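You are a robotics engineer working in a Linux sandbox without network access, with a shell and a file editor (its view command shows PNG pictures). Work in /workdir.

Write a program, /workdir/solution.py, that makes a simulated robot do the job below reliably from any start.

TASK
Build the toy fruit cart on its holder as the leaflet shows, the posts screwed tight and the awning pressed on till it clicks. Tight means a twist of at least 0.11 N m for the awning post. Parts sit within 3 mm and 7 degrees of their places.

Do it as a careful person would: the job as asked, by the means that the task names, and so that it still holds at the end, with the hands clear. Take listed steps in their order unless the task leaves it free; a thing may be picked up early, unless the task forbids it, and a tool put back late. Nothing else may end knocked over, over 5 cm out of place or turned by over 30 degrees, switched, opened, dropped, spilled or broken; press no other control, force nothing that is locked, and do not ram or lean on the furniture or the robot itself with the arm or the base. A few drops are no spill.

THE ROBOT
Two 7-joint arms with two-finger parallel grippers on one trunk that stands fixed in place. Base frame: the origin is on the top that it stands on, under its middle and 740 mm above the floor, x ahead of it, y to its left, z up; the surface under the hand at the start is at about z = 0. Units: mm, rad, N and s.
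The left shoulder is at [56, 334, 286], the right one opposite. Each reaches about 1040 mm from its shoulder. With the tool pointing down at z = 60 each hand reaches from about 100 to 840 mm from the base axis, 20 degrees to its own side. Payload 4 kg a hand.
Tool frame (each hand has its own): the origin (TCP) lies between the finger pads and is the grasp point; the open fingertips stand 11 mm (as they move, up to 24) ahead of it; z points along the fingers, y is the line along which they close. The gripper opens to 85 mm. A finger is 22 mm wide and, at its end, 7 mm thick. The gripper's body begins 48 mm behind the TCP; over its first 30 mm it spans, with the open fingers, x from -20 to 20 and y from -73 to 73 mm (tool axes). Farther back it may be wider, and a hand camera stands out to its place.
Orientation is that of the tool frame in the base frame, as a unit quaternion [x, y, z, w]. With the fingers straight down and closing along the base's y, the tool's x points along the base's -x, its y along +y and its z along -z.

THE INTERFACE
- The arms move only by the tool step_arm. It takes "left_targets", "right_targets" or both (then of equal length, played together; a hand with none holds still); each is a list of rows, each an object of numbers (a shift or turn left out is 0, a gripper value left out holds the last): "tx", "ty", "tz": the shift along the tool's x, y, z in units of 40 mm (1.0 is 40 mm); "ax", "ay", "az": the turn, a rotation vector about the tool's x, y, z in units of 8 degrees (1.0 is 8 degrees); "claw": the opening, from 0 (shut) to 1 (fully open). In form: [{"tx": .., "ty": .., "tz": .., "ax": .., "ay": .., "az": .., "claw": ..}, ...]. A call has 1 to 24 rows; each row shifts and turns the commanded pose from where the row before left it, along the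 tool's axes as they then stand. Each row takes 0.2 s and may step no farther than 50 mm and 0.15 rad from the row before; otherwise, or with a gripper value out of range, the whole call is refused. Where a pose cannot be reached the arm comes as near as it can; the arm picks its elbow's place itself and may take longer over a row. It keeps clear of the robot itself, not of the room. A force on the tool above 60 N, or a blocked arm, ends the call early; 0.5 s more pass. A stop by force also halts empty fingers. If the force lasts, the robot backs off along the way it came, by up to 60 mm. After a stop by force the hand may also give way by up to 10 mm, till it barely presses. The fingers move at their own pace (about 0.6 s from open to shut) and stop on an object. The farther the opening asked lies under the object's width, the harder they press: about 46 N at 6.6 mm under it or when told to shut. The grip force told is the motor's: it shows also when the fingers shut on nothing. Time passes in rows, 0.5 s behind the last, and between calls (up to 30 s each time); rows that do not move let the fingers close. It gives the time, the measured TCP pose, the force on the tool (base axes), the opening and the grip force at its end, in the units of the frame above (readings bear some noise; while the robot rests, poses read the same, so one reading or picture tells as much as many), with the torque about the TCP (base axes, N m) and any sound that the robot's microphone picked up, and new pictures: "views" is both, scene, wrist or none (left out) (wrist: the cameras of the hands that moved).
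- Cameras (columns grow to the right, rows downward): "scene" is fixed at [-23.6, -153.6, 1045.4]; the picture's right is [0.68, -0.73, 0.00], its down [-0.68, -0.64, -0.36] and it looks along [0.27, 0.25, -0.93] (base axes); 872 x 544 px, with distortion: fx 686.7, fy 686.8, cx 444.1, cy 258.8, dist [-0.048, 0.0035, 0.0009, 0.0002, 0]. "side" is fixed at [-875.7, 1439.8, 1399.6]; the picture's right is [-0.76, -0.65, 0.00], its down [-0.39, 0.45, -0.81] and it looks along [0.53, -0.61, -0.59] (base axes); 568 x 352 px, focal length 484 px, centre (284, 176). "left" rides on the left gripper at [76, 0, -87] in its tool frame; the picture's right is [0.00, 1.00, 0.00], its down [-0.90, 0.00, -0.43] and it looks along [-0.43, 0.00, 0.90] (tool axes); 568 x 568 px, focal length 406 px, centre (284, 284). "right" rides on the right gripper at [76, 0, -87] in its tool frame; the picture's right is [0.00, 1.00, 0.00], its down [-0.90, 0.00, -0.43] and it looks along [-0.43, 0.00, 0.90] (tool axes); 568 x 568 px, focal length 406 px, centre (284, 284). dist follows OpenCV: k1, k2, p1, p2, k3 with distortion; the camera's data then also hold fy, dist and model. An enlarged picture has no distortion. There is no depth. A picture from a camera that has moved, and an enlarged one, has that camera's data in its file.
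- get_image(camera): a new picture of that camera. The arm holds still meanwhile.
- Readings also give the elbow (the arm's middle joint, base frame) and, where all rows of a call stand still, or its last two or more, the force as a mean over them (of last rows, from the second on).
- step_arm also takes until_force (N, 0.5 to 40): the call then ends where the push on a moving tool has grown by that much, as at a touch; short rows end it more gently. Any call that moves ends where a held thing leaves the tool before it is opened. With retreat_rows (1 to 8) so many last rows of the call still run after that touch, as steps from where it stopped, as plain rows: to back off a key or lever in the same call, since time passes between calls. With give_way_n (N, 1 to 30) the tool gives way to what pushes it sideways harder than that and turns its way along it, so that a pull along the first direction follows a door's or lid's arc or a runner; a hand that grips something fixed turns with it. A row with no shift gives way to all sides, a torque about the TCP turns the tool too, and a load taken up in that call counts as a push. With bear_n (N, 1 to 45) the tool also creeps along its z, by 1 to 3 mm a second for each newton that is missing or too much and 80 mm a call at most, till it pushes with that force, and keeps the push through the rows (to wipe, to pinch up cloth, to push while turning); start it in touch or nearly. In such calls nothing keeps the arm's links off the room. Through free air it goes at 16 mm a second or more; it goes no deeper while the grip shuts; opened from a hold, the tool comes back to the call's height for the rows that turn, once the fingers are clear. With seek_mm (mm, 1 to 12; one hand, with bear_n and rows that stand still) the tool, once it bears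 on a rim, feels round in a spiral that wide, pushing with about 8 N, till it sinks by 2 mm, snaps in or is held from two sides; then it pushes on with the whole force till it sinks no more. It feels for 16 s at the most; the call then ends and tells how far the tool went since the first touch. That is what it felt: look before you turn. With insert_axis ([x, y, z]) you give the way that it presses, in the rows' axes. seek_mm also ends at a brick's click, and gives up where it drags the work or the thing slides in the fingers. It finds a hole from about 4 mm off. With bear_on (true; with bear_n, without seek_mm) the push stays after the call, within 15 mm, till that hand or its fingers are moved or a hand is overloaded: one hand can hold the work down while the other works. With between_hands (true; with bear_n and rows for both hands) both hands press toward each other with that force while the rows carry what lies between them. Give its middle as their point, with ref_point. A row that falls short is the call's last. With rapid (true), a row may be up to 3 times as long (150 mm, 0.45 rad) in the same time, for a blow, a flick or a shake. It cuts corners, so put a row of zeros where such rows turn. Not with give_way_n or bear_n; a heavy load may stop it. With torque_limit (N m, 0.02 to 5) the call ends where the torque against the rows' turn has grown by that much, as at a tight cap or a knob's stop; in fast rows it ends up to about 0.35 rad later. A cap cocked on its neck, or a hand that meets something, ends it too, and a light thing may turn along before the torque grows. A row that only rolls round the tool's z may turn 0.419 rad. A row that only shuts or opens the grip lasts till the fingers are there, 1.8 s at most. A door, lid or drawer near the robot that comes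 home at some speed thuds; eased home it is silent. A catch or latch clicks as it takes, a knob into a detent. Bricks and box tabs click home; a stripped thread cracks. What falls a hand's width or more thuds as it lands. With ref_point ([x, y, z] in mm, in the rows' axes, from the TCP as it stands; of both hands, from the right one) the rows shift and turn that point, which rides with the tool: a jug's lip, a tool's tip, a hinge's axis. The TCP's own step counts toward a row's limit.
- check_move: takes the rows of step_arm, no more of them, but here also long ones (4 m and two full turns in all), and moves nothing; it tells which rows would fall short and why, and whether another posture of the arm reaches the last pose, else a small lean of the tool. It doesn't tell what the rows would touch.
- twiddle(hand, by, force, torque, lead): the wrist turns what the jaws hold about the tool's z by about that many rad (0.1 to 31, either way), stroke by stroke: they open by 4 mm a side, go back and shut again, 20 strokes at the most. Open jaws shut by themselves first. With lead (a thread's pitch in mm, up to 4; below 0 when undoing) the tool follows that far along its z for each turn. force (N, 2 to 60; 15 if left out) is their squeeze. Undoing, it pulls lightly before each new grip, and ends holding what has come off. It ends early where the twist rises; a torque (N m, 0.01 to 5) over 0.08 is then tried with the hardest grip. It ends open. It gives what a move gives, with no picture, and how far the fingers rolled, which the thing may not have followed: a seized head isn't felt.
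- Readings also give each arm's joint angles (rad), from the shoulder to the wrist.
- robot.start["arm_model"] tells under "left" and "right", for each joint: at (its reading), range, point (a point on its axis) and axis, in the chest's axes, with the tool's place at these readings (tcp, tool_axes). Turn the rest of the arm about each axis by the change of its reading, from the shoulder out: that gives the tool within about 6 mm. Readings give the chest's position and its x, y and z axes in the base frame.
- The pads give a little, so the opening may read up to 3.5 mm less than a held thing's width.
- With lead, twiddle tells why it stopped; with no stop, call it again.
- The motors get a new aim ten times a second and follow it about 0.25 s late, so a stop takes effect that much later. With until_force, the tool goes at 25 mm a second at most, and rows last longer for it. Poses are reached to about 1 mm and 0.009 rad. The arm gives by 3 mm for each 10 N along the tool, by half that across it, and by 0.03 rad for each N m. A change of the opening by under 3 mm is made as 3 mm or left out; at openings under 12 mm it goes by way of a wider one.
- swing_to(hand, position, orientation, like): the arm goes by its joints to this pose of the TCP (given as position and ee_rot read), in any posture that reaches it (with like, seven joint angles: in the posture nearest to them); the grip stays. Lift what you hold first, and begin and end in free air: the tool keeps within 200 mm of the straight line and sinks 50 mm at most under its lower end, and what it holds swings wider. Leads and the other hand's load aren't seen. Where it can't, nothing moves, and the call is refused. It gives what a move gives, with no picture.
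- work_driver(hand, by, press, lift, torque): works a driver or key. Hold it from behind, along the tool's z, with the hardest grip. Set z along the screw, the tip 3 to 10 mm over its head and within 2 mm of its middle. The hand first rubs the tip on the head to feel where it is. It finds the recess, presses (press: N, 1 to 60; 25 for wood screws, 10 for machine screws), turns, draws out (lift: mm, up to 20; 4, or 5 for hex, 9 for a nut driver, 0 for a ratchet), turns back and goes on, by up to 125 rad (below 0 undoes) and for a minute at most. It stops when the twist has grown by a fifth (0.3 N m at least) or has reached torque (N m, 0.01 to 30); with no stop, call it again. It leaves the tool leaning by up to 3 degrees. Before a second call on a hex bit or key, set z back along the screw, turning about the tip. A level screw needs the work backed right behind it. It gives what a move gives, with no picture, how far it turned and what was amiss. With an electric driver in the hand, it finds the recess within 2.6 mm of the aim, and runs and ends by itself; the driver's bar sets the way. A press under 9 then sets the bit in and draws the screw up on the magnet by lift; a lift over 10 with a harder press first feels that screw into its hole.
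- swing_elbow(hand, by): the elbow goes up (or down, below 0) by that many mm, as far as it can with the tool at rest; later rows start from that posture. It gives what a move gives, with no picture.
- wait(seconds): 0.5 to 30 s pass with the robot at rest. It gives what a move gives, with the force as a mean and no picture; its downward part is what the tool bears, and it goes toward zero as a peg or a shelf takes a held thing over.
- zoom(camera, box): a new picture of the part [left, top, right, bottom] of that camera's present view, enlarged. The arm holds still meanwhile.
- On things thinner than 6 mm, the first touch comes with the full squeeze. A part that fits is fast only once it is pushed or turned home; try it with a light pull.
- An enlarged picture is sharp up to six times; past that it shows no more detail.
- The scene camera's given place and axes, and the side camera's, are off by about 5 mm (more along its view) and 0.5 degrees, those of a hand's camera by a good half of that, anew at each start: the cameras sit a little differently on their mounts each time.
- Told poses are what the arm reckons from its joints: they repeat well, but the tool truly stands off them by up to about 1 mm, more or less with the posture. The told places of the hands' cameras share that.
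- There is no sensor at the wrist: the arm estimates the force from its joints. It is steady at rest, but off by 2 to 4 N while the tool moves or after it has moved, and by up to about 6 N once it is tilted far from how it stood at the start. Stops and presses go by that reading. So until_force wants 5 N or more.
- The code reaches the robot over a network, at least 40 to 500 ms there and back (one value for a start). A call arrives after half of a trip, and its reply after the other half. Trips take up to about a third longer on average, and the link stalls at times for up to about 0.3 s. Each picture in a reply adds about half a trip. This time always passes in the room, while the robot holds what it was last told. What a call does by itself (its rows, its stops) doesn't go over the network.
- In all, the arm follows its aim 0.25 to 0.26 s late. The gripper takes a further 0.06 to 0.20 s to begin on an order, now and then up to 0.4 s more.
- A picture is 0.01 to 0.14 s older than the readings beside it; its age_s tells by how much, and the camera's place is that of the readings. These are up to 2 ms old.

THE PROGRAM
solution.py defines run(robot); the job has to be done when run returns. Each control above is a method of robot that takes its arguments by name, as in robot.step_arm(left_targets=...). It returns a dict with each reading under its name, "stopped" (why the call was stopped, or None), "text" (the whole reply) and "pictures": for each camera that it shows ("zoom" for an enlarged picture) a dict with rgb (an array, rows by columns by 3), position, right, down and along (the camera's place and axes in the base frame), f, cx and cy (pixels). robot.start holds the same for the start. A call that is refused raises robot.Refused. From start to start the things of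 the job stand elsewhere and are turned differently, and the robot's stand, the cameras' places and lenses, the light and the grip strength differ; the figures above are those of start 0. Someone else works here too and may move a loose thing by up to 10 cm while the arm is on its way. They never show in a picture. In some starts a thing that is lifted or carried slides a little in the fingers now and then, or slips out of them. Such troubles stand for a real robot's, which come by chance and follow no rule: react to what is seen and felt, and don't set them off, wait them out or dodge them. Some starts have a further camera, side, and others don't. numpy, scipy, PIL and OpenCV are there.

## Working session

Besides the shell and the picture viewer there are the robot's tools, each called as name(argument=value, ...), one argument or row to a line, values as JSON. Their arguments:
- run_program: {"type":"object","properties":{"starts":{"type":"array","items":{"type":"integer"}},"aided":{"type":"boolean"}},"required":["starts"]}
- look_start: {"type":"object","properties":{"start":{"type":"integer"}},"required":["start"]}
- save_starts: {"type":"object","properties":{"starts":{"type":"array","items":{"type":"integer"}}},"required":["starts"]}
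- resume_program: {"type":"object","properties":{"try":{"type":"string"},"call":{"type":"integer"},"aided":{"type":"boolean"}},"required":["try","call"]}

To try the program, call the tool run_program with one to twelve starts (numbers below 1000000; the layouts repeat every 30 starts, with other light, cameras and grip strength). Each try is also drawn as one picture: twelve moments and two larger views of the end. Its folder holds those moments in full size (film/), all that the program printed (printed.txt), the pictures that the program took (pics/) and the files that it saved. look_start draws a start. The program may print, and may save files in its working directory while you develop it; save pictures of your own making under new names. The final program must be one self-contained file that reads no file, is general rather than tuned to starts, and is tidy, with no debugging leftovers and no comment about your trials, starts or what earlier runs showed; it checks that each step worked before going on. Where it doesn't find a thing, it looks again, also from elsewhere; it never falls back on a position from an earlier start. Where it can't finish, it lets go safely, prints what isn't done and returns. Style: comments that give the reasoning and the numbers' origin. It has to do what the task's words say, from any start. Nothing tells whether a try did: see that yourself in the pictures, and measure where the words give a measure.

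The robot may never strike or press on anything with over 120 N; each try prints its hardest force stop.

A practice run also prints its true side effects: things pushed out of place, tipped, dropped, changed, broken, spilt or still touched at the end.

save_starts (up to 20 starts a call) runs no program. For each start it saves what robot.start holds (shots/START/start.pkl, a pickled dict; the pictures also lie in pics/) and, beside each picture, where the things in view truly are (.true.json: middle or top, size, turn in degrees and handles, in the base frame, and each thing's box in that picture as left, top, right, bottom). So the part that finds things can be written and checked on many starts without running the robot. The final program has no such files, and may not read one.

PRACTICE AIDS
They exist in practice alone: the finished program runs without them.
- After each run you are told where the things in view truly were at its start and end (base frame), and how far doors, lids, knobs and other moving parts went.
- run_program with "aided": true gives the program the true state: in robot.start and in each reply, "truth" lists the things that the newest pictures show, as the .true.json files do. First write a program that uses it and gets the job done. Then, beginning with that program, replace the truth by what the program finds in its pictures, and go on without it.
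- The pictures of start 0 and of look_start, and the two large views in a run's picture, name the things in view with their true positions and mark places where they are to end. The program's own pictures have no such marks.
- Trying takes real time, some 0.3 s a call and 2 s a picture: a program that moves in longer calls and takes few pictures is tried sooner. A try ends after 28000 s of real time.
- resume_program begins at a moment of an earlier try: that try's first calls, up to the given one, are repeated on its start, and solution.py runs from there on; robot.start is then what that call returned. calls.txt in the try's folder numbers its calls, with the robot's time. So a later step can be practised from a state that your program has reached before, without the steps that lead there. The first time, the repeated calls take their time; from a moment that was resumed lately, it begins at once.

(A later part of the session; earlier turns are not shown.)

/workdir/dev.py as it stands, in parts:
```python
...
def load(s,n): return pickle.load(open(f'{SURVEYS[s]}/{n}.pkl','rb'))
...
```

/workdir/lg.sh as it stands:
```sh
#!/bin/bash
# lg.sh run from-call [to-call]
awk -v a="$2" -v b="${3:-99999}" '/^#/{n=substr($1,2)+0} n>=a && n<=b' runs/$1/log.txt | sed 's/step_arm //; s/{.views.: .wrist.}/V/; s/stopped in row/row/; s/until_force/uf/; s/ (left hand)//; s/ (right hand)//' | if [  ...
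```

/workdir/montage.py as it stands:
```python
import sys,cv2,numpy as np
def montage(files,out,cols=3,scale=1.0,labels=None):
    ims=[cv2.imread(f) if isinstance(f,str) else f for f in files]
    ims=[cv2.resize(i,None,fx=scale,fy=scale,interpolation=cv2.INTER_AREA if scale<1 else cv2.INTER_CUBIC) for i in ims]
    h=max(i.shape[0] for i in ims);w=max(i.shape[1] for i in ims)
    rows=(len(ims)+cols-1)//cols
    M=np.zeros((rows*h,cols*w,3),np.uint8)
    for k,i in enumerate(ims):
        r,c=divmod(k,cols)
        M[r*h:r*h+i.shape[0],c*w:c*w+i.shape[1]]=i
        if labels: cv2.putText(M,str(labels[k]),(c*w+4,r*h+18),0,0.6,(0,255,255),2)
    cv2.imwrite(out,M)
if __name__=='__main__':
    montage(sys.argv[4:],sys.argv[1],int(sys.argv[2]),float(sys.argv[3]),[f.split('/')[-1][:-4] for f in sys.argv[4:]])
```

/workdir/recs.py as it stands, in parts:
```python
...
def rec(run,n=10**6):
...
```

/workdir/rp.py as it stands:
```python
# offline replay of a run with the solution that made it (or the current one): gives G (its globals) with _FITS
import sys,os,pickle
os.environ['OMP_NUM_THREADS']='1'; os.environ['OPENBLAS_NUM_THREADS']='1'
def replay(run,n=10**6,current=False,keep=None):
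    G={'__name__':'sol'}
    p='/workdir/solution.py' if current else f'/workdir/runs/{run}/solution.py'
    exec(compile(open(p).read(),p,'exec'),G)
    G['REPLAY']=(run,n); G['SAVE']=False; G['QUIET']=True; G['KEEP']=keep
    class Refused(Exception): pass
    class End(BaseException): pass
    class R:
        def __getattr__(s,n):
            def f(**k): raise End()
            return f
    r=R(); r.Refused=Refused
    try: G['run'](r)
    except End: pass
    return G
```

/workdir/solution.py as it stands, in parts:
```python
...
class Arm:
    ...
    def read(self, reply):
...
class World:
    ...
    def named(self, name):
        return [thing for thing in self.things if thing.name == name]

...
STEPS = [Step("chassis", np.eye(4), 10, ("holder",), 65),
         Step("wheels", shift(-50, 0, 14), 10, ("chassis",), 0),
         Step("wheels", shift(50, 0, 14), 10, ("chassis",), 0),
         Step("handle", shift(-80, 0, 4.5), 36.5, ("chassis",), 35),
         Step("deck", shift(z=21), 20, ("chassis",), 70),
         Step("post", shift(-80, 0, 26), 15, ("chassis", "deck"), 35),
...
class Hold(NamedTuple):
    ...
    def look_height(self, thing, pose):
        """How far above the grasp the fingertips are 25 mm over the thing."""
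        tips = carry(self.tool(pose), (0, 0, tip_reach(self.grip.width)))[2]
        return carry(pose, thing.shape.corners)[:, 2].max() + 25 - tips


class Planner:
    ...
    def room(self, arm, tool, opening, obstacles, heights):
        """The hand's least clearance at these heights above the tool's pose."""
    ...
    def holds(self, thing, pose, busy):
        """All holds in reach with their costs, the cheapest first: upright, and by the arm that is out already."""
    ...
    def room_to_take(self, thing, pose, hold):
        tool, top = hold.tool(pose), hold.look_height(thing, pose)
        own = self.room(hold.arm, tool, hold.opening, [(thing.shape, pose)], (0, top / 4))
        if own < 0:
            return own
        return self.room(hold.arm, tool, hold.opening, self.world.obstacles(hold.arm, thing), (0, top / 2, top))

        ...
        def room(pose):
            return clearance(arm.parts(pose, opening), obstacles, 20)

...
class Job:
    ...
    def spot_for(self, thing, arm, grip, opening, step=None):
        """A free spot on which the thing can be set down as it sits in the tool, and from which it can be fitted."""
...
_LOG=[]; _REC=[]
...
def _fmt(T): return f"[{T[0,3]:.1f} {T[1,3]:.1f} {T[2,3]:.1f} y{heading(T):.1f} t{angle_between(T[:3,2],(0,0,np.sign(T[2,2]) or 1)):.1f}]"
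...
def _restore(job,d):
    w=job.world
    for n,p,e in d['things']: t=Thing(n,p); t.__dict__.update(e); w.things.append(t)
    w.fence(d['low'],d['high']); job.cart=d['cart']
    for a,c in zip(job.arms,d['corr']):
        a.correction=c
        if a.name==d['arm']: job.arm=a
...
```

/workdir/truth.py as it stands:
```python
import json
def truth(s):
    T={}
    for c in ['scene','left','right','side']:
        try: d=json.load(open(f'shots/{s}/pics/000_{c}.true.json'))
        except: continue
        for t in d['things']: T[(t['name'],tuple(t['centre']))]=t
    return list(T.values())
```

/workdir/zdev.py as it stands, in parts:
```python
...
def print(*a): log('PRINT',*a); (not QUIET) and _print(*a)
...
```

```bash
cd /workdir && cat d1.py refit.py recs.py sf.py | head -120; python3 - <<'E'
import pickle
for r in ('027_start0','027_start8','027_start3'):
    s=pickle.load(open(f'runs/{r}/snaps.pkl','rb')); print(r,[(k,v['step']) for k,v in s.items()])
E
```

```text
import os; os.environ['OMP_NUM_THREADS']='1'; os.environ['OPENBLAS_NUM_THREADS']='1'
import sys,pickle,traceback,numpy as np
def job_at(run,n=10**6,current=False):
    """replays; returns globals, the job and the frames of the exception"""
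    G={'__name__':'sol'}
    p='/workdir/solution.py' if current else f'/workdir/runs/{run}/solution.py'
    exec(compile(open(p).read(),p,'exec'),G)
    class End(BaseException): pass
    class R:
        class Refused(Exception): pass
        def __getattr__(s,n):
            def f(**k): raise End()
            return f
    G['QUIET']=True; G['SAVE']=False
    rb=G['_Robot'](R(),__import__('recs').rec(run,n)); job=G['Job'](rb); fr={}
    try: job.build()
    except BaseException as e:
        fr={f.f_code.co_name:f.f_locals for f,_ in traceback.walk_tb(e.__traceback__)}
    return G,job,fr
# re-measure recorded fits with the current code: refit.py run N fit fit ...
from dev import *
from rp import replay
def conv(G,shape):
    for k,v in G['SHAPES'].items():
        if v is shape: return SHAPES[k]
    return Shape(*[Solid(s.corners,s.paint,[h.corners for h in s.holes]) for s in shape.solids],spacing=shape.spacing)
def convv(G,v):
    w=View(dict(rgb=v.rgb,f=v.f,cx=v.centre[0],cy=v.centre[1]),v.camera,[(conv(G,s),p) for s,p in v.masks]); w.rgb=v.rgb; w.table=v.table; return w
def get(run,n,ks):
    c=f'/tmp/rf_{run}_{n}_{"_".join(map(str,ks))}.pkl'
    if not os.path.exists(c):
        G=replay(run,n,keep=ks); nm=lambda sh:([k for k,v in G['SHAPES'].items() if v is sh] or [[(s.corners,s.paint,[h.corners for h in s.holes]) for s in sh.solids]+[sh.spacing]])[0]
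        pickle.dump([(nm(sh),p,[(v.rgb,v.f,v.centre,v.camera,v.table,[(nm(s),q) for s,q in v.masks]) for v in vs],[(nm(s),q) for s,q in o]) for sh,p,vs,o in [G['_FITS'][k] for k in ks]],open(c,'wb'))
    mk=lambda d:SHAPES[d] if isinstance(d,str) else Shape(*[Solid(*s) for s in d[:-1]],spacing=d[-1])
    out=[]
    for sh,p,vs,o in pickle.load(open(c,'rb')):
        V=[]
        for rgb,f,ce,cam,table,m in vs:
            w=View(dict(rgb=rgb,f=f,cx=ce[0],cy=ce[1]),cam,[(mk(s),q) for s,q in m]); w.rgb=rgb; w.table=table; V.append(w)
        out.append((mk(sh),p,V,[(mk(s),q) for s,q in o]))
    return out
if __name__=='__main__':
    ks=[int(k) for k in sys.argv[3:]]
    for k,(sh,p,V,o) in zip(ks,get(sys.argv[1],int(sys.argv[2]),ks)):
        f=measure(sh,p,V,o,ON_CART,(4,2,1)); print(k,f.pose[:3,3],'tilt',round(tilt(f.pose),1),'share',round(f.share,2),'score',round(f.score,2))
import pickle,glob,cv2,os
def rec(run,n=10**6):
    d=f'/workdir/runs/{run}'; R=pickle.load(open(d+'/rec.pkl','rb'))
    L=[(i,c,p) for i,(_,k,r) in enumerate(R) if i for c,p in (r.get('pictures') or {}).items()]
    fs=sorted(glob.glob(d+'/pics/*.png'),key=lambda f:int(os.path.basename(f).split('_')[0]))[-len(L):]
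    for (i,c,p),f in zip(L,fs):
        if 'rgb' not in p and i<=n:
            assert f.endswith(c+'.png'),(f,c,i); p['rgb']=cv2.imread(f)[...,::-1].copy()
    return R[:n+1]
# show fits of a run: sf.py run fit fit ...
from dev import *
from rp import replay
run=sys.argv[1]; c=f'/tmp/fits_{run}.pkl'
G=replay(run,int(os.environ.get("N",10**6)),keep=[int(k.rstrip("f")) for k in sys.argv[2:]]); ims=[]
for k in sys.argv[2:]:
    shape,p,views,others=G['_FITS'][int(k.rstrip('f'))]
    if k.endswith('f'): im=bgr(views[0].rgb); draw(im,shape,p,views[0],others); ims.append(im)
    else: ims.append(crop(shape,p,views[0],others,600))
montage(ims,'v/a.png',2 if len(ims)<5 else 3,1 if len(ims)<5 else 0.75,sys.argv[2:])
027_start0 [(32, 0), (33, 0), (47, 1), (63, 2), (73, 2), (89, 3), (113, 4), (128, 5), (142, 5), (166, 6), (170, 6), (174, 6)]
027_start8 [(48, 0), (62, 1), (76, 2), (95, 3), (118, 4), (132, 5), (149, 5), (164, 5), (188, 6), (193, 6), (197, 6)]
027_start3 [(32, 0), (37, 0), (52, 1), (70, 2), (93, 2), (107, 3), (130, 4), (144, 5), (173, 6), (197, 7), (198, 7), (213, 8), (231, 9), (245, 9), (268, 10), (284, 10), (302, 11), (395, 11), (485, 11)]
```

```bash
cd /workdir && ./lg.sh 027_start3 296 340 | grep -v 'swung.*share 0\.[0-3]' | head -110
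```

```text
#296 right n6 {'bear_n': 15} t=940 [345.3 -68.9 176.5 y-89.7 t0.1] w19.5 F[ 1.6 -3.7 13.8]  
#297 right n6 {'bear_n': 22} t=942 [345.3 -68.8 176.4 y-89.7 t0.3] w19.5 F[ 0.2 -5.6 22.7]  
#298 right n6 {'bear_n': 30} t=944 [345.0 -69.4 175.6 y-89.7 t0.4] w19.5 F[-0.3 -6.7 27.9]  heard: snap
#299 right n6 {'bear_n': 7} t=946 [344.9 -69.4 175.6 y-89.7 t0.5] w19.5 F[ 1.8 -2.5  6.6]  
#300 right n1  t=947 [344.8 -69.5 175.5 y-89.7 t0.5] w23.8 F[ 1.3 -1.4  0.3]  
#301 right n2  t=948 [344.9 -69.4 179.9 y-89.7 t0.4] w23.8 F[ 0.2 -0.8 -1.2]  
#302 right n4 V t=950 [344.9 -69.2 212.9 y-89.8 t0.4] w23.8 F[-0.3 -0.5  0.8]  
   sits_right awning [345.9 -69.8 128.3 y-89.3 t0.1] d[0.71 0.41 0.96 0.16 0.19 0.19] share 0.99 score 0.71 fit142
== fit 11
== take sign[385.9 153.6 4.0 y96.9 t0.0] right lean0 flip0 ((0, 0, 23), 0, 5) o19
#303 right n24  t=955 [420.7 157.7 212.2 y96.9 t0.2] w19.5 F[ 1.5 -0.3  0.6]  
#304 right n7 V t=957 [419.9 157.4 93.7 y97.0 t0.4] w19.5 F[ 0.8 -2.2  1.8]  
   sight sign [382.4 152.9 3.8 y96.8 t0.8] d[-3.23 -0.85 -0.16  0.19  0.78 -0.1 ] share 0.96 score 0.36 fit143
#305 right n2  t=958 [383.1 152.4 81.0 y96.9 t0.6] w19.5 F[ 1.  -0.6  3.6]  
#306 right n8 {'uf': 10} t=961 [383.2 152.7 50.0 y96.9 t0.8] w19.5 F[1.2 0.1 1.1]  
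#307 right n1  t=962 [383.2 152.8 50.1 y96.9 t0.8] w5.0 F[1.1 0.2 1.4]  
#308 right n5  t=963 [383.3 152.3 68.2 y96.9 t0.6] w5.0 F[-0.1 -1.8 -1.4]  
== aim sign right lean0 flip0 ((0, 0, 23), 0, 5) o19
#309 right n24  t=969 [385.5 -17.9 220.7 y-133.1 t0.1] w5.0 F[-0.4  0.8  0.6]  
#310 right n10 V t=972 [374.0 -69.3 227.8 y-89.4 t0.4] w5.0 F[ 1.  -0.7  0.5]  
   swung sign [374.8 -67.3 183.7 y-89.8 t1.0] d[ 1.11  0.85 -2.2   0.32  1.14  0.26] share 0.77 score 0.65 fit144
   see_cart guide [346.2 -69.8 17.4 y-89.3 t0.1] d[ 0.37  0.55  1.37  0.04 -0.07  0.22] share 1.00 score 0.72 fit145
#311 right n3  t=973 [345.0 -71.3 228.7 y-88.9 t0.9] w5.0 F[ 1.8 -1.3  0.5]  
#312 right n4 V t=974 [344.9 -71.6 214.3 y-89.0 t1.4] w5.0 F[ 0.4 -0.4  2. ]  
   swung sign [345.9 -69.4 170.7 y-89.2 t1.3] d[-0.06  0.01 -0.47 -0.13  1.53 -0.18] share 0.69 score 0.55 fit146
#313 right n2  t=976 [345.4 -71.2 210.1 y-89.0 t2.6] w5.0 F[ 0.2 -0.9  0.9]  
== insert sign  
#314 right n10 {'uf': 6} t=977 [345.2 -71.0 208.5 y-89.0 t2.6] w5.0 F[-0.3 -1.2  1.5] row 3: TOUCH 
#315 right n10 {'uf': 6} t=978 [345.3 -70.9 208.5 y-89.0 t2.6] w5.0 F[-0.4 -1.2  1.3] row 3: TOUCH 
#316 right n1  t=979 [345.5 -71.0 209.6 y-89.0 t2.6] w5.0 F[-0.5 -1.9  0.4]  
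#317 right n10 {'uf': 6} t=980 [345.5 -70.9 208.5 y-89.0 t2.6] w5.0 F[-1.6 -1.3  1.5] row 4: TOUCH 
#318 right n10 {'uf': 6} t=981 [345.5 -70.8 208.5 y-89.0 t2.6] w5.0 F[-1.5 -1.1  1.5] row 3: TOUCH 
#319 right n1  t=982 [344.3 -71.6 209.8 y-89.5 t2.8] w5.0 F[-0.3  0.   2.4]  
#320 right n10 {'uf': 6} t=983 [344.5 -71.4 208.3 y-89.5 t2.8] w5.0 F[ 0.  -1.4  2.8] row 4: TOUCH 
#321 right n9 {'uf': 6} t=985 [344.5 -71.2 208.2 y-89.2 t3.0] w5.0 F[-0.8 -1.5  1.5] row 3: TOUCH 
#322 right n2  t=986 [345.6 -72.4 210.6 y-89.4 t2.3] w5.0 F[-0.4 -1.4  0.4]  
#323 right n10 {'uf': 6} t=987 [345.5 -72.4 208.5 y-89.2 t2.3] w5.0 F[ 0.1 -0.8  1.7] row 3: TOUCH 
#324 right n10 {'uf': 6} t=988 [345.6 -72.3 208.5 y-89.2 t2.3] w5.0 F[ 0.6 -0.4  1.5] row 3: TOUCH 
#325 right n2  t=989 [345.0 -70.4 209.7 y-88.7 t2.7] w5.0 F[0.3 0.2 1.5]  
#326 right n10 {'uf': 6} t=991 [345.2 -70.4 208.5 y-88.8 t2.7] w5.0 F[1.  0.3 1.2] row 4: TOUCH 
#327 right n10 {'uf': 6} t=992 [345.2 -70.4 208.5 y-88.8 t2.7] w5.0 F[1.7 0.5 0.6] row 3: TOUCH 
#328 right n3  t=993 [345.0 -71.0 214.8 y-88.8 t2.7] w5.0 F[ 0.7 -0.2  1.1]  
== aim sign right lean0 flip0 ((0, 0, 23), 0, 5) o19
#329 right n5 V t=995 [315.1 -71.4 227.4 y-89.2 t2.9] w5.0 F[ 2.  -1.6 -0.2]  
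   swung sign [315.7 -71.4 183.2 y-89.5 t1.3] d[-0.21  0.01  0.57  0.15 -1.02  0.06] share 0.71 score 0.43 fit147
   see_cart guide [345.9 -69.5 17.5 y-89.3 t0.0] d[-0.3   0.16  1.48  0.03  0.02  0.01] share 0.99 score 0.71 fit148
#330 right n3  t=996 [345.2 -70.6 227.0 y-89.2 t1.8] w5.0 F[-1.  -1.8 -0.3]  
#331 right n4 V t=998 [344.8 -70.2 214.6 y-89.2 t1.8] w5.0 F[ 0.9 -0.7  0. ]  
   swung sign [345.7 -68.3 171.4 y-89.2 t1.2] d[-0.03 -0.15 -0.9  -0.07  1.19 -0.28] share 0.75 score 0.66 fit149
#332 right n2  t=998 [345.4 -70.5 209.9 y-89.1 t2.5] w5.0 F[-0.5 -0.3  1. ]  
== insert sign  
#333 right n1  t=999 [346.0 -71.6 209.9 y-89.2 t2.5] w5.0 F[-0.4  0.5  2. ]  
#334 right n10 {'uf': 6} t=1001 [346.7 -70.8 209.6 y-89.1 t2.7] w5.0 F[-1.8  0.8  1.4] row 4: TOUCH 
#335 right n10 {'uf': 6} t=1002 [346.6 -71.0 209.7 y-89.1 t2.8] w5.0 F[-0.2 -1.5  1.9] row 3: TOUCH 
#336 right n2  t=1003 [344.1 -69.7 209.5 y-89.6 t2.8] w5.0 F[-0.9 -1.1  1.4]  
#337 right n10 {'uf': 6} t=1005 [344.5 -69.5 196.0 y-89.6 t2.7] w5.0 F[2.1 1.  2.4] row 10: TOUCH 
#338 right n3 {'uf': 6} t=1007 [344.3 -69.5 196.1 y-89.4 t2.7] w5.0 F[ 1.7 -1.4  1.2] row 3: TOUCH 
#339 right n7  t=1009 [346.0 -71.8 210.0 y-89.1 t3.2] w5.0 F[0.2 0.  0.9]  
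#340 right n10 {'uf': 6} t=1010 [345.4 -70.5 208.4 y-89.1 t3.2] w5.0 F[ 0.1 -1.4  3. ] row 3: TOUCH 
```

```bash
cd /workdir && N=332 python3 sf.py 027_start3 143 144 146 149 2>&1 | tail -3
```

```text
(no output)
```

View /workdir/v/a.png

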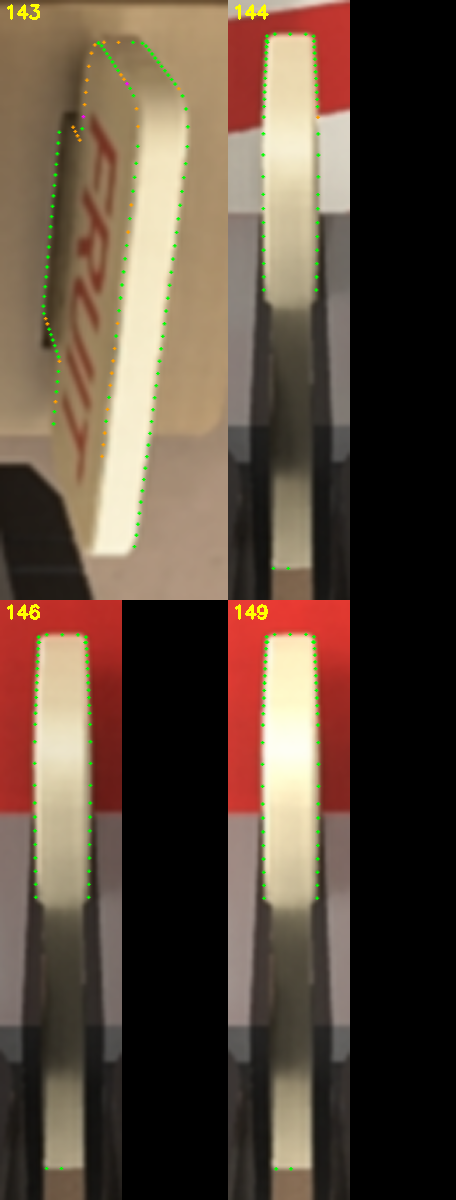

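```bash
cd /workdir && cat dev.py | head -40; cat > js.py <<'E'
# a job restored from a snapshot, with the current code, no robot
import os; os.environ['OMP_NUM_THREADS']='1'; os.environ['OPENBLAS_NUM_THREADS']='1'
import pickle,numpy as np,time
exec(compile(open('/workdir/solution.py').read(),'/workdir/solution.py','exec'))
SAVE=False
def job_from(run,n):
    R=pickle.load(open(f'/workdir/runs/{run}/rec.pkl','rb'))
    class Rb: start=R[0][2]; Refused=KeyError
    job=Job(Rb); d=pickle.load(open(f'/workdir/runs/{run}/snaps.pkl','rb'))[n]; _restore(job,d)
    for a,p in zip(job.arms,d['aims']): a.aim=a.pose=p
    return job
E
cat > d2.py <<'E'
exec(open('js.py').read())
for run,n in (('027_start0',174),('027_start8',197)):
    job=job_from(run,n); P=job.planner
    th=[t for t in job.world.named('post') if not t.on_cart][0]; print(_fmt(th.pose))
    for cost,h in P.holds(th,th.pose,job.arm)[:12]:
        tool=h.tool(th.pose); top=h.look_height(th,th.pose)
        own=P.room(h.arm,tool,h.opening,[(th.shape,th.pose)],(0,top/4))
        print(round(cost),h.arm.name,h.grip.yaw,h.flip,h.lean,h.opening,_fmt(tool),'own',round(own,1),'room',round(P.room_to_take(th,th.pose,h),1),end=' ')
        if P.room_to_take(th,th.pose,h)>1:
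            t=time.time(); s=job.spot_for(th,h.arm,inv(tool)@th.pose,h.opening,STEPS[6]); print('spot',s is not None and _fmt(s),round(time.time()-t,1),end='')
        _print(_LOG[-1] if 0 else '')
E
sed -i 's/^SAVE=False/SAVE=False; print=_print/' js.py; python3 d2.py
```

```text
import os
os.environ['OMP_NUM_THREADS']='1'; os.environ['OPENBLAS_NUM_THREADS']='1'
import glob,pickle,time,sys,re,json
for _p in sorted(glob.glob('/workdir/src/*.py')): exec(compile(open(_p).read(),_p,'exec'))
from truth import truth
from montage import montage
np.set_printoptions(precision=2,suppress=True,linewidth=180)
NAMES={'cart chassis':'chassis','wheel set':'wheels','pull handle':'handle','cart deck':'deck','purple fruit punnet':'purple','orange fruit punnet':'orange','green fruit punnet':'green','fruit sign':'sign','awning post':'post','striped awning':'awning','sign rest':'sign rest','wheel rest':'wheel rest','leaflet':'leaflet','taped carton':'carton'}
def tpose(t):
    n=NAMES[t['name']]; x,y,z=t['centre']; P=shift(x,y,0)@turn(z=t.get('yaw') or 0)
    if n=='handle': P=P@shift(33)
    if n=='wheels': P=P@shift(z=z-0.5)
    if n=='sign': P=P@shift(z=4)
    return n,P
def tthings(s): return [tpose(t) for t in truth(s%30)]
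def told(p):
    T=np.eye(4); T[:3,:3]=Rotation.from_matrix(np.c_[p['right'],p['down'],p['along']]).as_matrix(); T[:3,3]=p['position']; return T
def toolpose(r,h):
    T=np.eye(4); T[:3,:3]=Rotation.from_quat(r[h+'_ee_rot']).as_matrix(); T[:3,3]=r[h+'_position']; return T
SURVEYS={int(d.split('start')[1]):d for d in sorted(glob.glob('/workdir/runs/009_*')+glob.glob('/workdir/runs/010_*'))}
def load(s,n): return pickle.load(open(f'{SURVEYS[s]}/{n}.pkl','rb'))
def bgr(im): return np.ascontiguousarray(np.clip(im,0,255).astype(np.uint8)[...,::-1])
from recs import rec
def latest():
    d={}
    for p in sorted(glob.glob('/workdir/runs/*/rec.pkl')):
        r=p.split('/')[-2]
        if 'SNAP=(' not in open(p.replace('rec.pkl','solution.py')).read(): d[int(r.split('start')[1])]=r
    return d
class RB: pass
def survey_views(run,n=8):
    R=rec(run,20); rb=RB(); rb.start=R[0][2]; arms={h:Arm(rb,h) for h in('left','right')}; views=[]
    for name,k,r in R[1:]:
        for h,p in (r.get('pictures') or {}).items():
            if h=='scene':
                views.append(View(p,camera_of(p))); return list(arms.values()),views
            if h in arms: arms[h].read(r); views.append(arms[h].view(r))
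    return list(arms.values()),views
def draw(im,shape,p,v,others=(),z=1,o=(0,0),reach=1):
    e=Edges(shape,p,v,others,reach); m=e.misses(p)
[470.7 111.8 10.8 y-149.9 t88.3]
61 right 30 180 -56 30 [383.6 72.7 30.7 y49.1 t45.5] own 2.0 room -11.4 
61 right 30 0 56 30 [383.6 72.7 30.7 y-130.9 t45.5] own 2.0 room -11.4 
62 right 30 180 -64 30 [385.0 74.5 31.1 y44.0 t40.1] own 2.9 room -6.6 
62 right 30 0 64 30 [385.0 74.5 31.1 y-136.0 t40.1] own 2.9 room -6.6 
63 left 0 180 -64 30 [390.3 65.2 29.6 y30.1 t27.7] own 7.0 room -10.4 
63 left 0 180 -56 30 [388.5 64.1 27.9 y30.1 t35.7] own 7.0 room -15.4 
63 left 0 180 -48 30 [387.1 63.3 25.8 y30.1 t43.7] own 7.0 room -17.9 
63 left 0 0 48 30 [387.1 63.3 25.8 y-149.9 t43.7] own 7.0 room -17.9 
63 left 0 0 56 30 [388.5 64.1 27.9 y-149.9 t35.7] own 7.0 room -15.4 
63 left 0 0 64 30 [390.3 65.2 29.6 y-149.9 t27.7] own 7.0 room -10.4 
69 left 150 0 -56 30 [393.6 55.6 30.7 y11.2 t45.5] own 2.0 room -11.3 
69 right 30 180 -56 24 [383.6 72.7 30.7 y49.1 t45.5] own -0.1 room -0.1 
[402.0 -77.0 12.3 y135.8 t87.7]
55 right 0 180 -48 30 [332.6 -9.4 26.3 y-44.2 t44.3] own 7.0 room -17.8 
55 right 0 0 56 30 [333.7 -10.6 28.4 y135.8 t36.3] own 7.0 room -13.1 
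55 right 0 180 -64 30 [335.2 -12.0 30.1 y-44.2 t28.3] own 7.0 room -7.6 
55 right 0 180 -56 30 [333.7 -10.6 28.4 y-44.2 t36.3] own 7.0 room -13.1 
55 right 0 0 48 30 [332.6 -9.4 26.3 y135.8 t44.3] own 7.0 room -17.8 
55 right 0 0 64 30 [335.2 -12.0 30.1 y135.8 t28.3] own 7.0 room -7.6 
61 right 150 0 -56 30 [326.9 -17.8 30.6 y-63.3 t46.0] own 1.8 room -15.2 
61 right 30 180 -56 30 [340.7 -3.5 30.6 y-25.1 t46.0] own 1.8 room -6.1 
61 right 30 0 56 30 [340.7 -3.5 30.6 y154.9 t46.0] own 1.8 room -6.1 
61 right 150 180 56 30 [326.9 -17.8 30.6 y116.7 t46.0] own 1.8 room -15.2 
63 right 30 180 -64 30 [342.8 -4.4 31.1 y-30.2 t40.5] own 3.0 room -4.7 
63 right 30 0 64 30 [342.8 -4.4 31.1 y149.8 t40.5] own 3.0 room -2.8 
```

```bash
cd /workdir && grep -h "slipped out" runs/*/log.txt | grep TROUBLE | sort | uniq -c; grep -l "slipped out" runs/*/log.txt; ls; ls runs | tr '\n' ' '; df -h . | tail -1
```

```text
      2 !! TROUBLE the chassis slipped out of the fingers
      3 !! TROUBLE the post slipped out of the fingers
runs/018_start9/log.txt
runs/026_start0/log.txt
runs/027_start0/log.txt
runs/027_start8/log.txt
a1.py
ba.py
build.py
bv.py
c1.py
c2.py
d1.py
d2.py
dev.py
e1.py
e2.py
e3.py
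e4.py
e5.py
e6.py
e7.py
explib.py
fitgeo.py
geo.py
grid.py
js.py
lg.sh
m1.py
mksnap.py
montage.py
pics
recs.py
rect.py
refit.py
rp.py
runs
s1.py
s2.py
s3.py
s4.py
sf.py
sg.py
sg2.py
sg3.py
shots
solution.py
src
st.sh
start0
t1.py
t10.py
t2.py
t3.py
t4.py
t5.py
t6.py
t7.py
t8.py
t9.py
truth.py
v
x1.py
x2.py
x_press.py
x_survey.py
zdev.py
003_start0 004_start0 005_start0 006_start0 007_start0 008_start3 009_start13 010_start1 010_start10 010_start18 010_start20 010_start27 010_start7 011_start0 011_start2 011_start27 011_start4 012_start2 012_start6 013_start6 013_start9 014_start9 015_start9 016_start9 017_start2 017_start6 017_start7 017_start9 018_start2 018_start6 018_start7 018_start9 019_start2 020_start2 020_start9 021_start2 022_start11 022_start2 023_start11 023_start2 024_start2 025_start2 026_start0 026_start1 026_start3 026_start4 026_start5 026_start6 027_start0 027_start1 027_start3 027_start8 /dev/vda        252G  5.6G   76G   7% /
```

```bash
cd /workdir && sed -n 40,80p dev.py; cat rp.py
```

```text
    e=Edges(shape,p,v,others,reach); m=e.misses(p)
    for q,w,mm in zip(v.project(carry(p,e.points)),e.weight,m):
        cv2.circle(im,(int((q[0]-o[0])*z*16-8),int((q[1]-o[1])*z*16-8)),18,(0,255,0) if w>0.1 and abs(mm)<0.4 else (0,160,255) if w>0.1 else (255,0,255),-1,cv2.LINE_AA,4)
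def crop(shape,p,v,others=(),size=500):
    q=v.project(carry(p,shape.corners)); a=np.clip(q.min(0)-12,0,v.size-2).astype(int); b=np.clip(q.max(0)+12,a+2,v.size).astype(int); z=size/(b-a).max()
    im=cv2.resize(bgr(v.rgb)[a[1]:b[1],a[0]:b[0]],None,fx=z,fy=z,interpolation=cv2.INTER_CUBIC); draw(im,shape,p,v,others,z,a); return im
# offline replay of a run with the solution that made it (or the current one): gives G (its globals) with _FITS
import sys,os,pickle
os.environ['OMP_NUM_THREADS']='1'; os.environ['OPENBLAS_NUM_THREADS']='1'
def replay(run,n=10**6,current=False,keep=None):
    G={'__name__':'sol'}
    p='/workdir/solution.py' if current else f'/workdir/runs/{run}/solution.py'
    exec(compile(open(p).read(),p,'exec'),G)
    G['REPLAY']=(run,n); G['SAVE']=False; G['QUIET']=True; G['KEEP']=keep
    class Refused(Exception): pass
    class End(BaseException): pass
    class R:
        def __getattr__(s,n):
            def f(**k): raise End()
            return f
    r=R(); r.Refused=Refused
    try: G['run'](r)
    except End: pass
    return G
```

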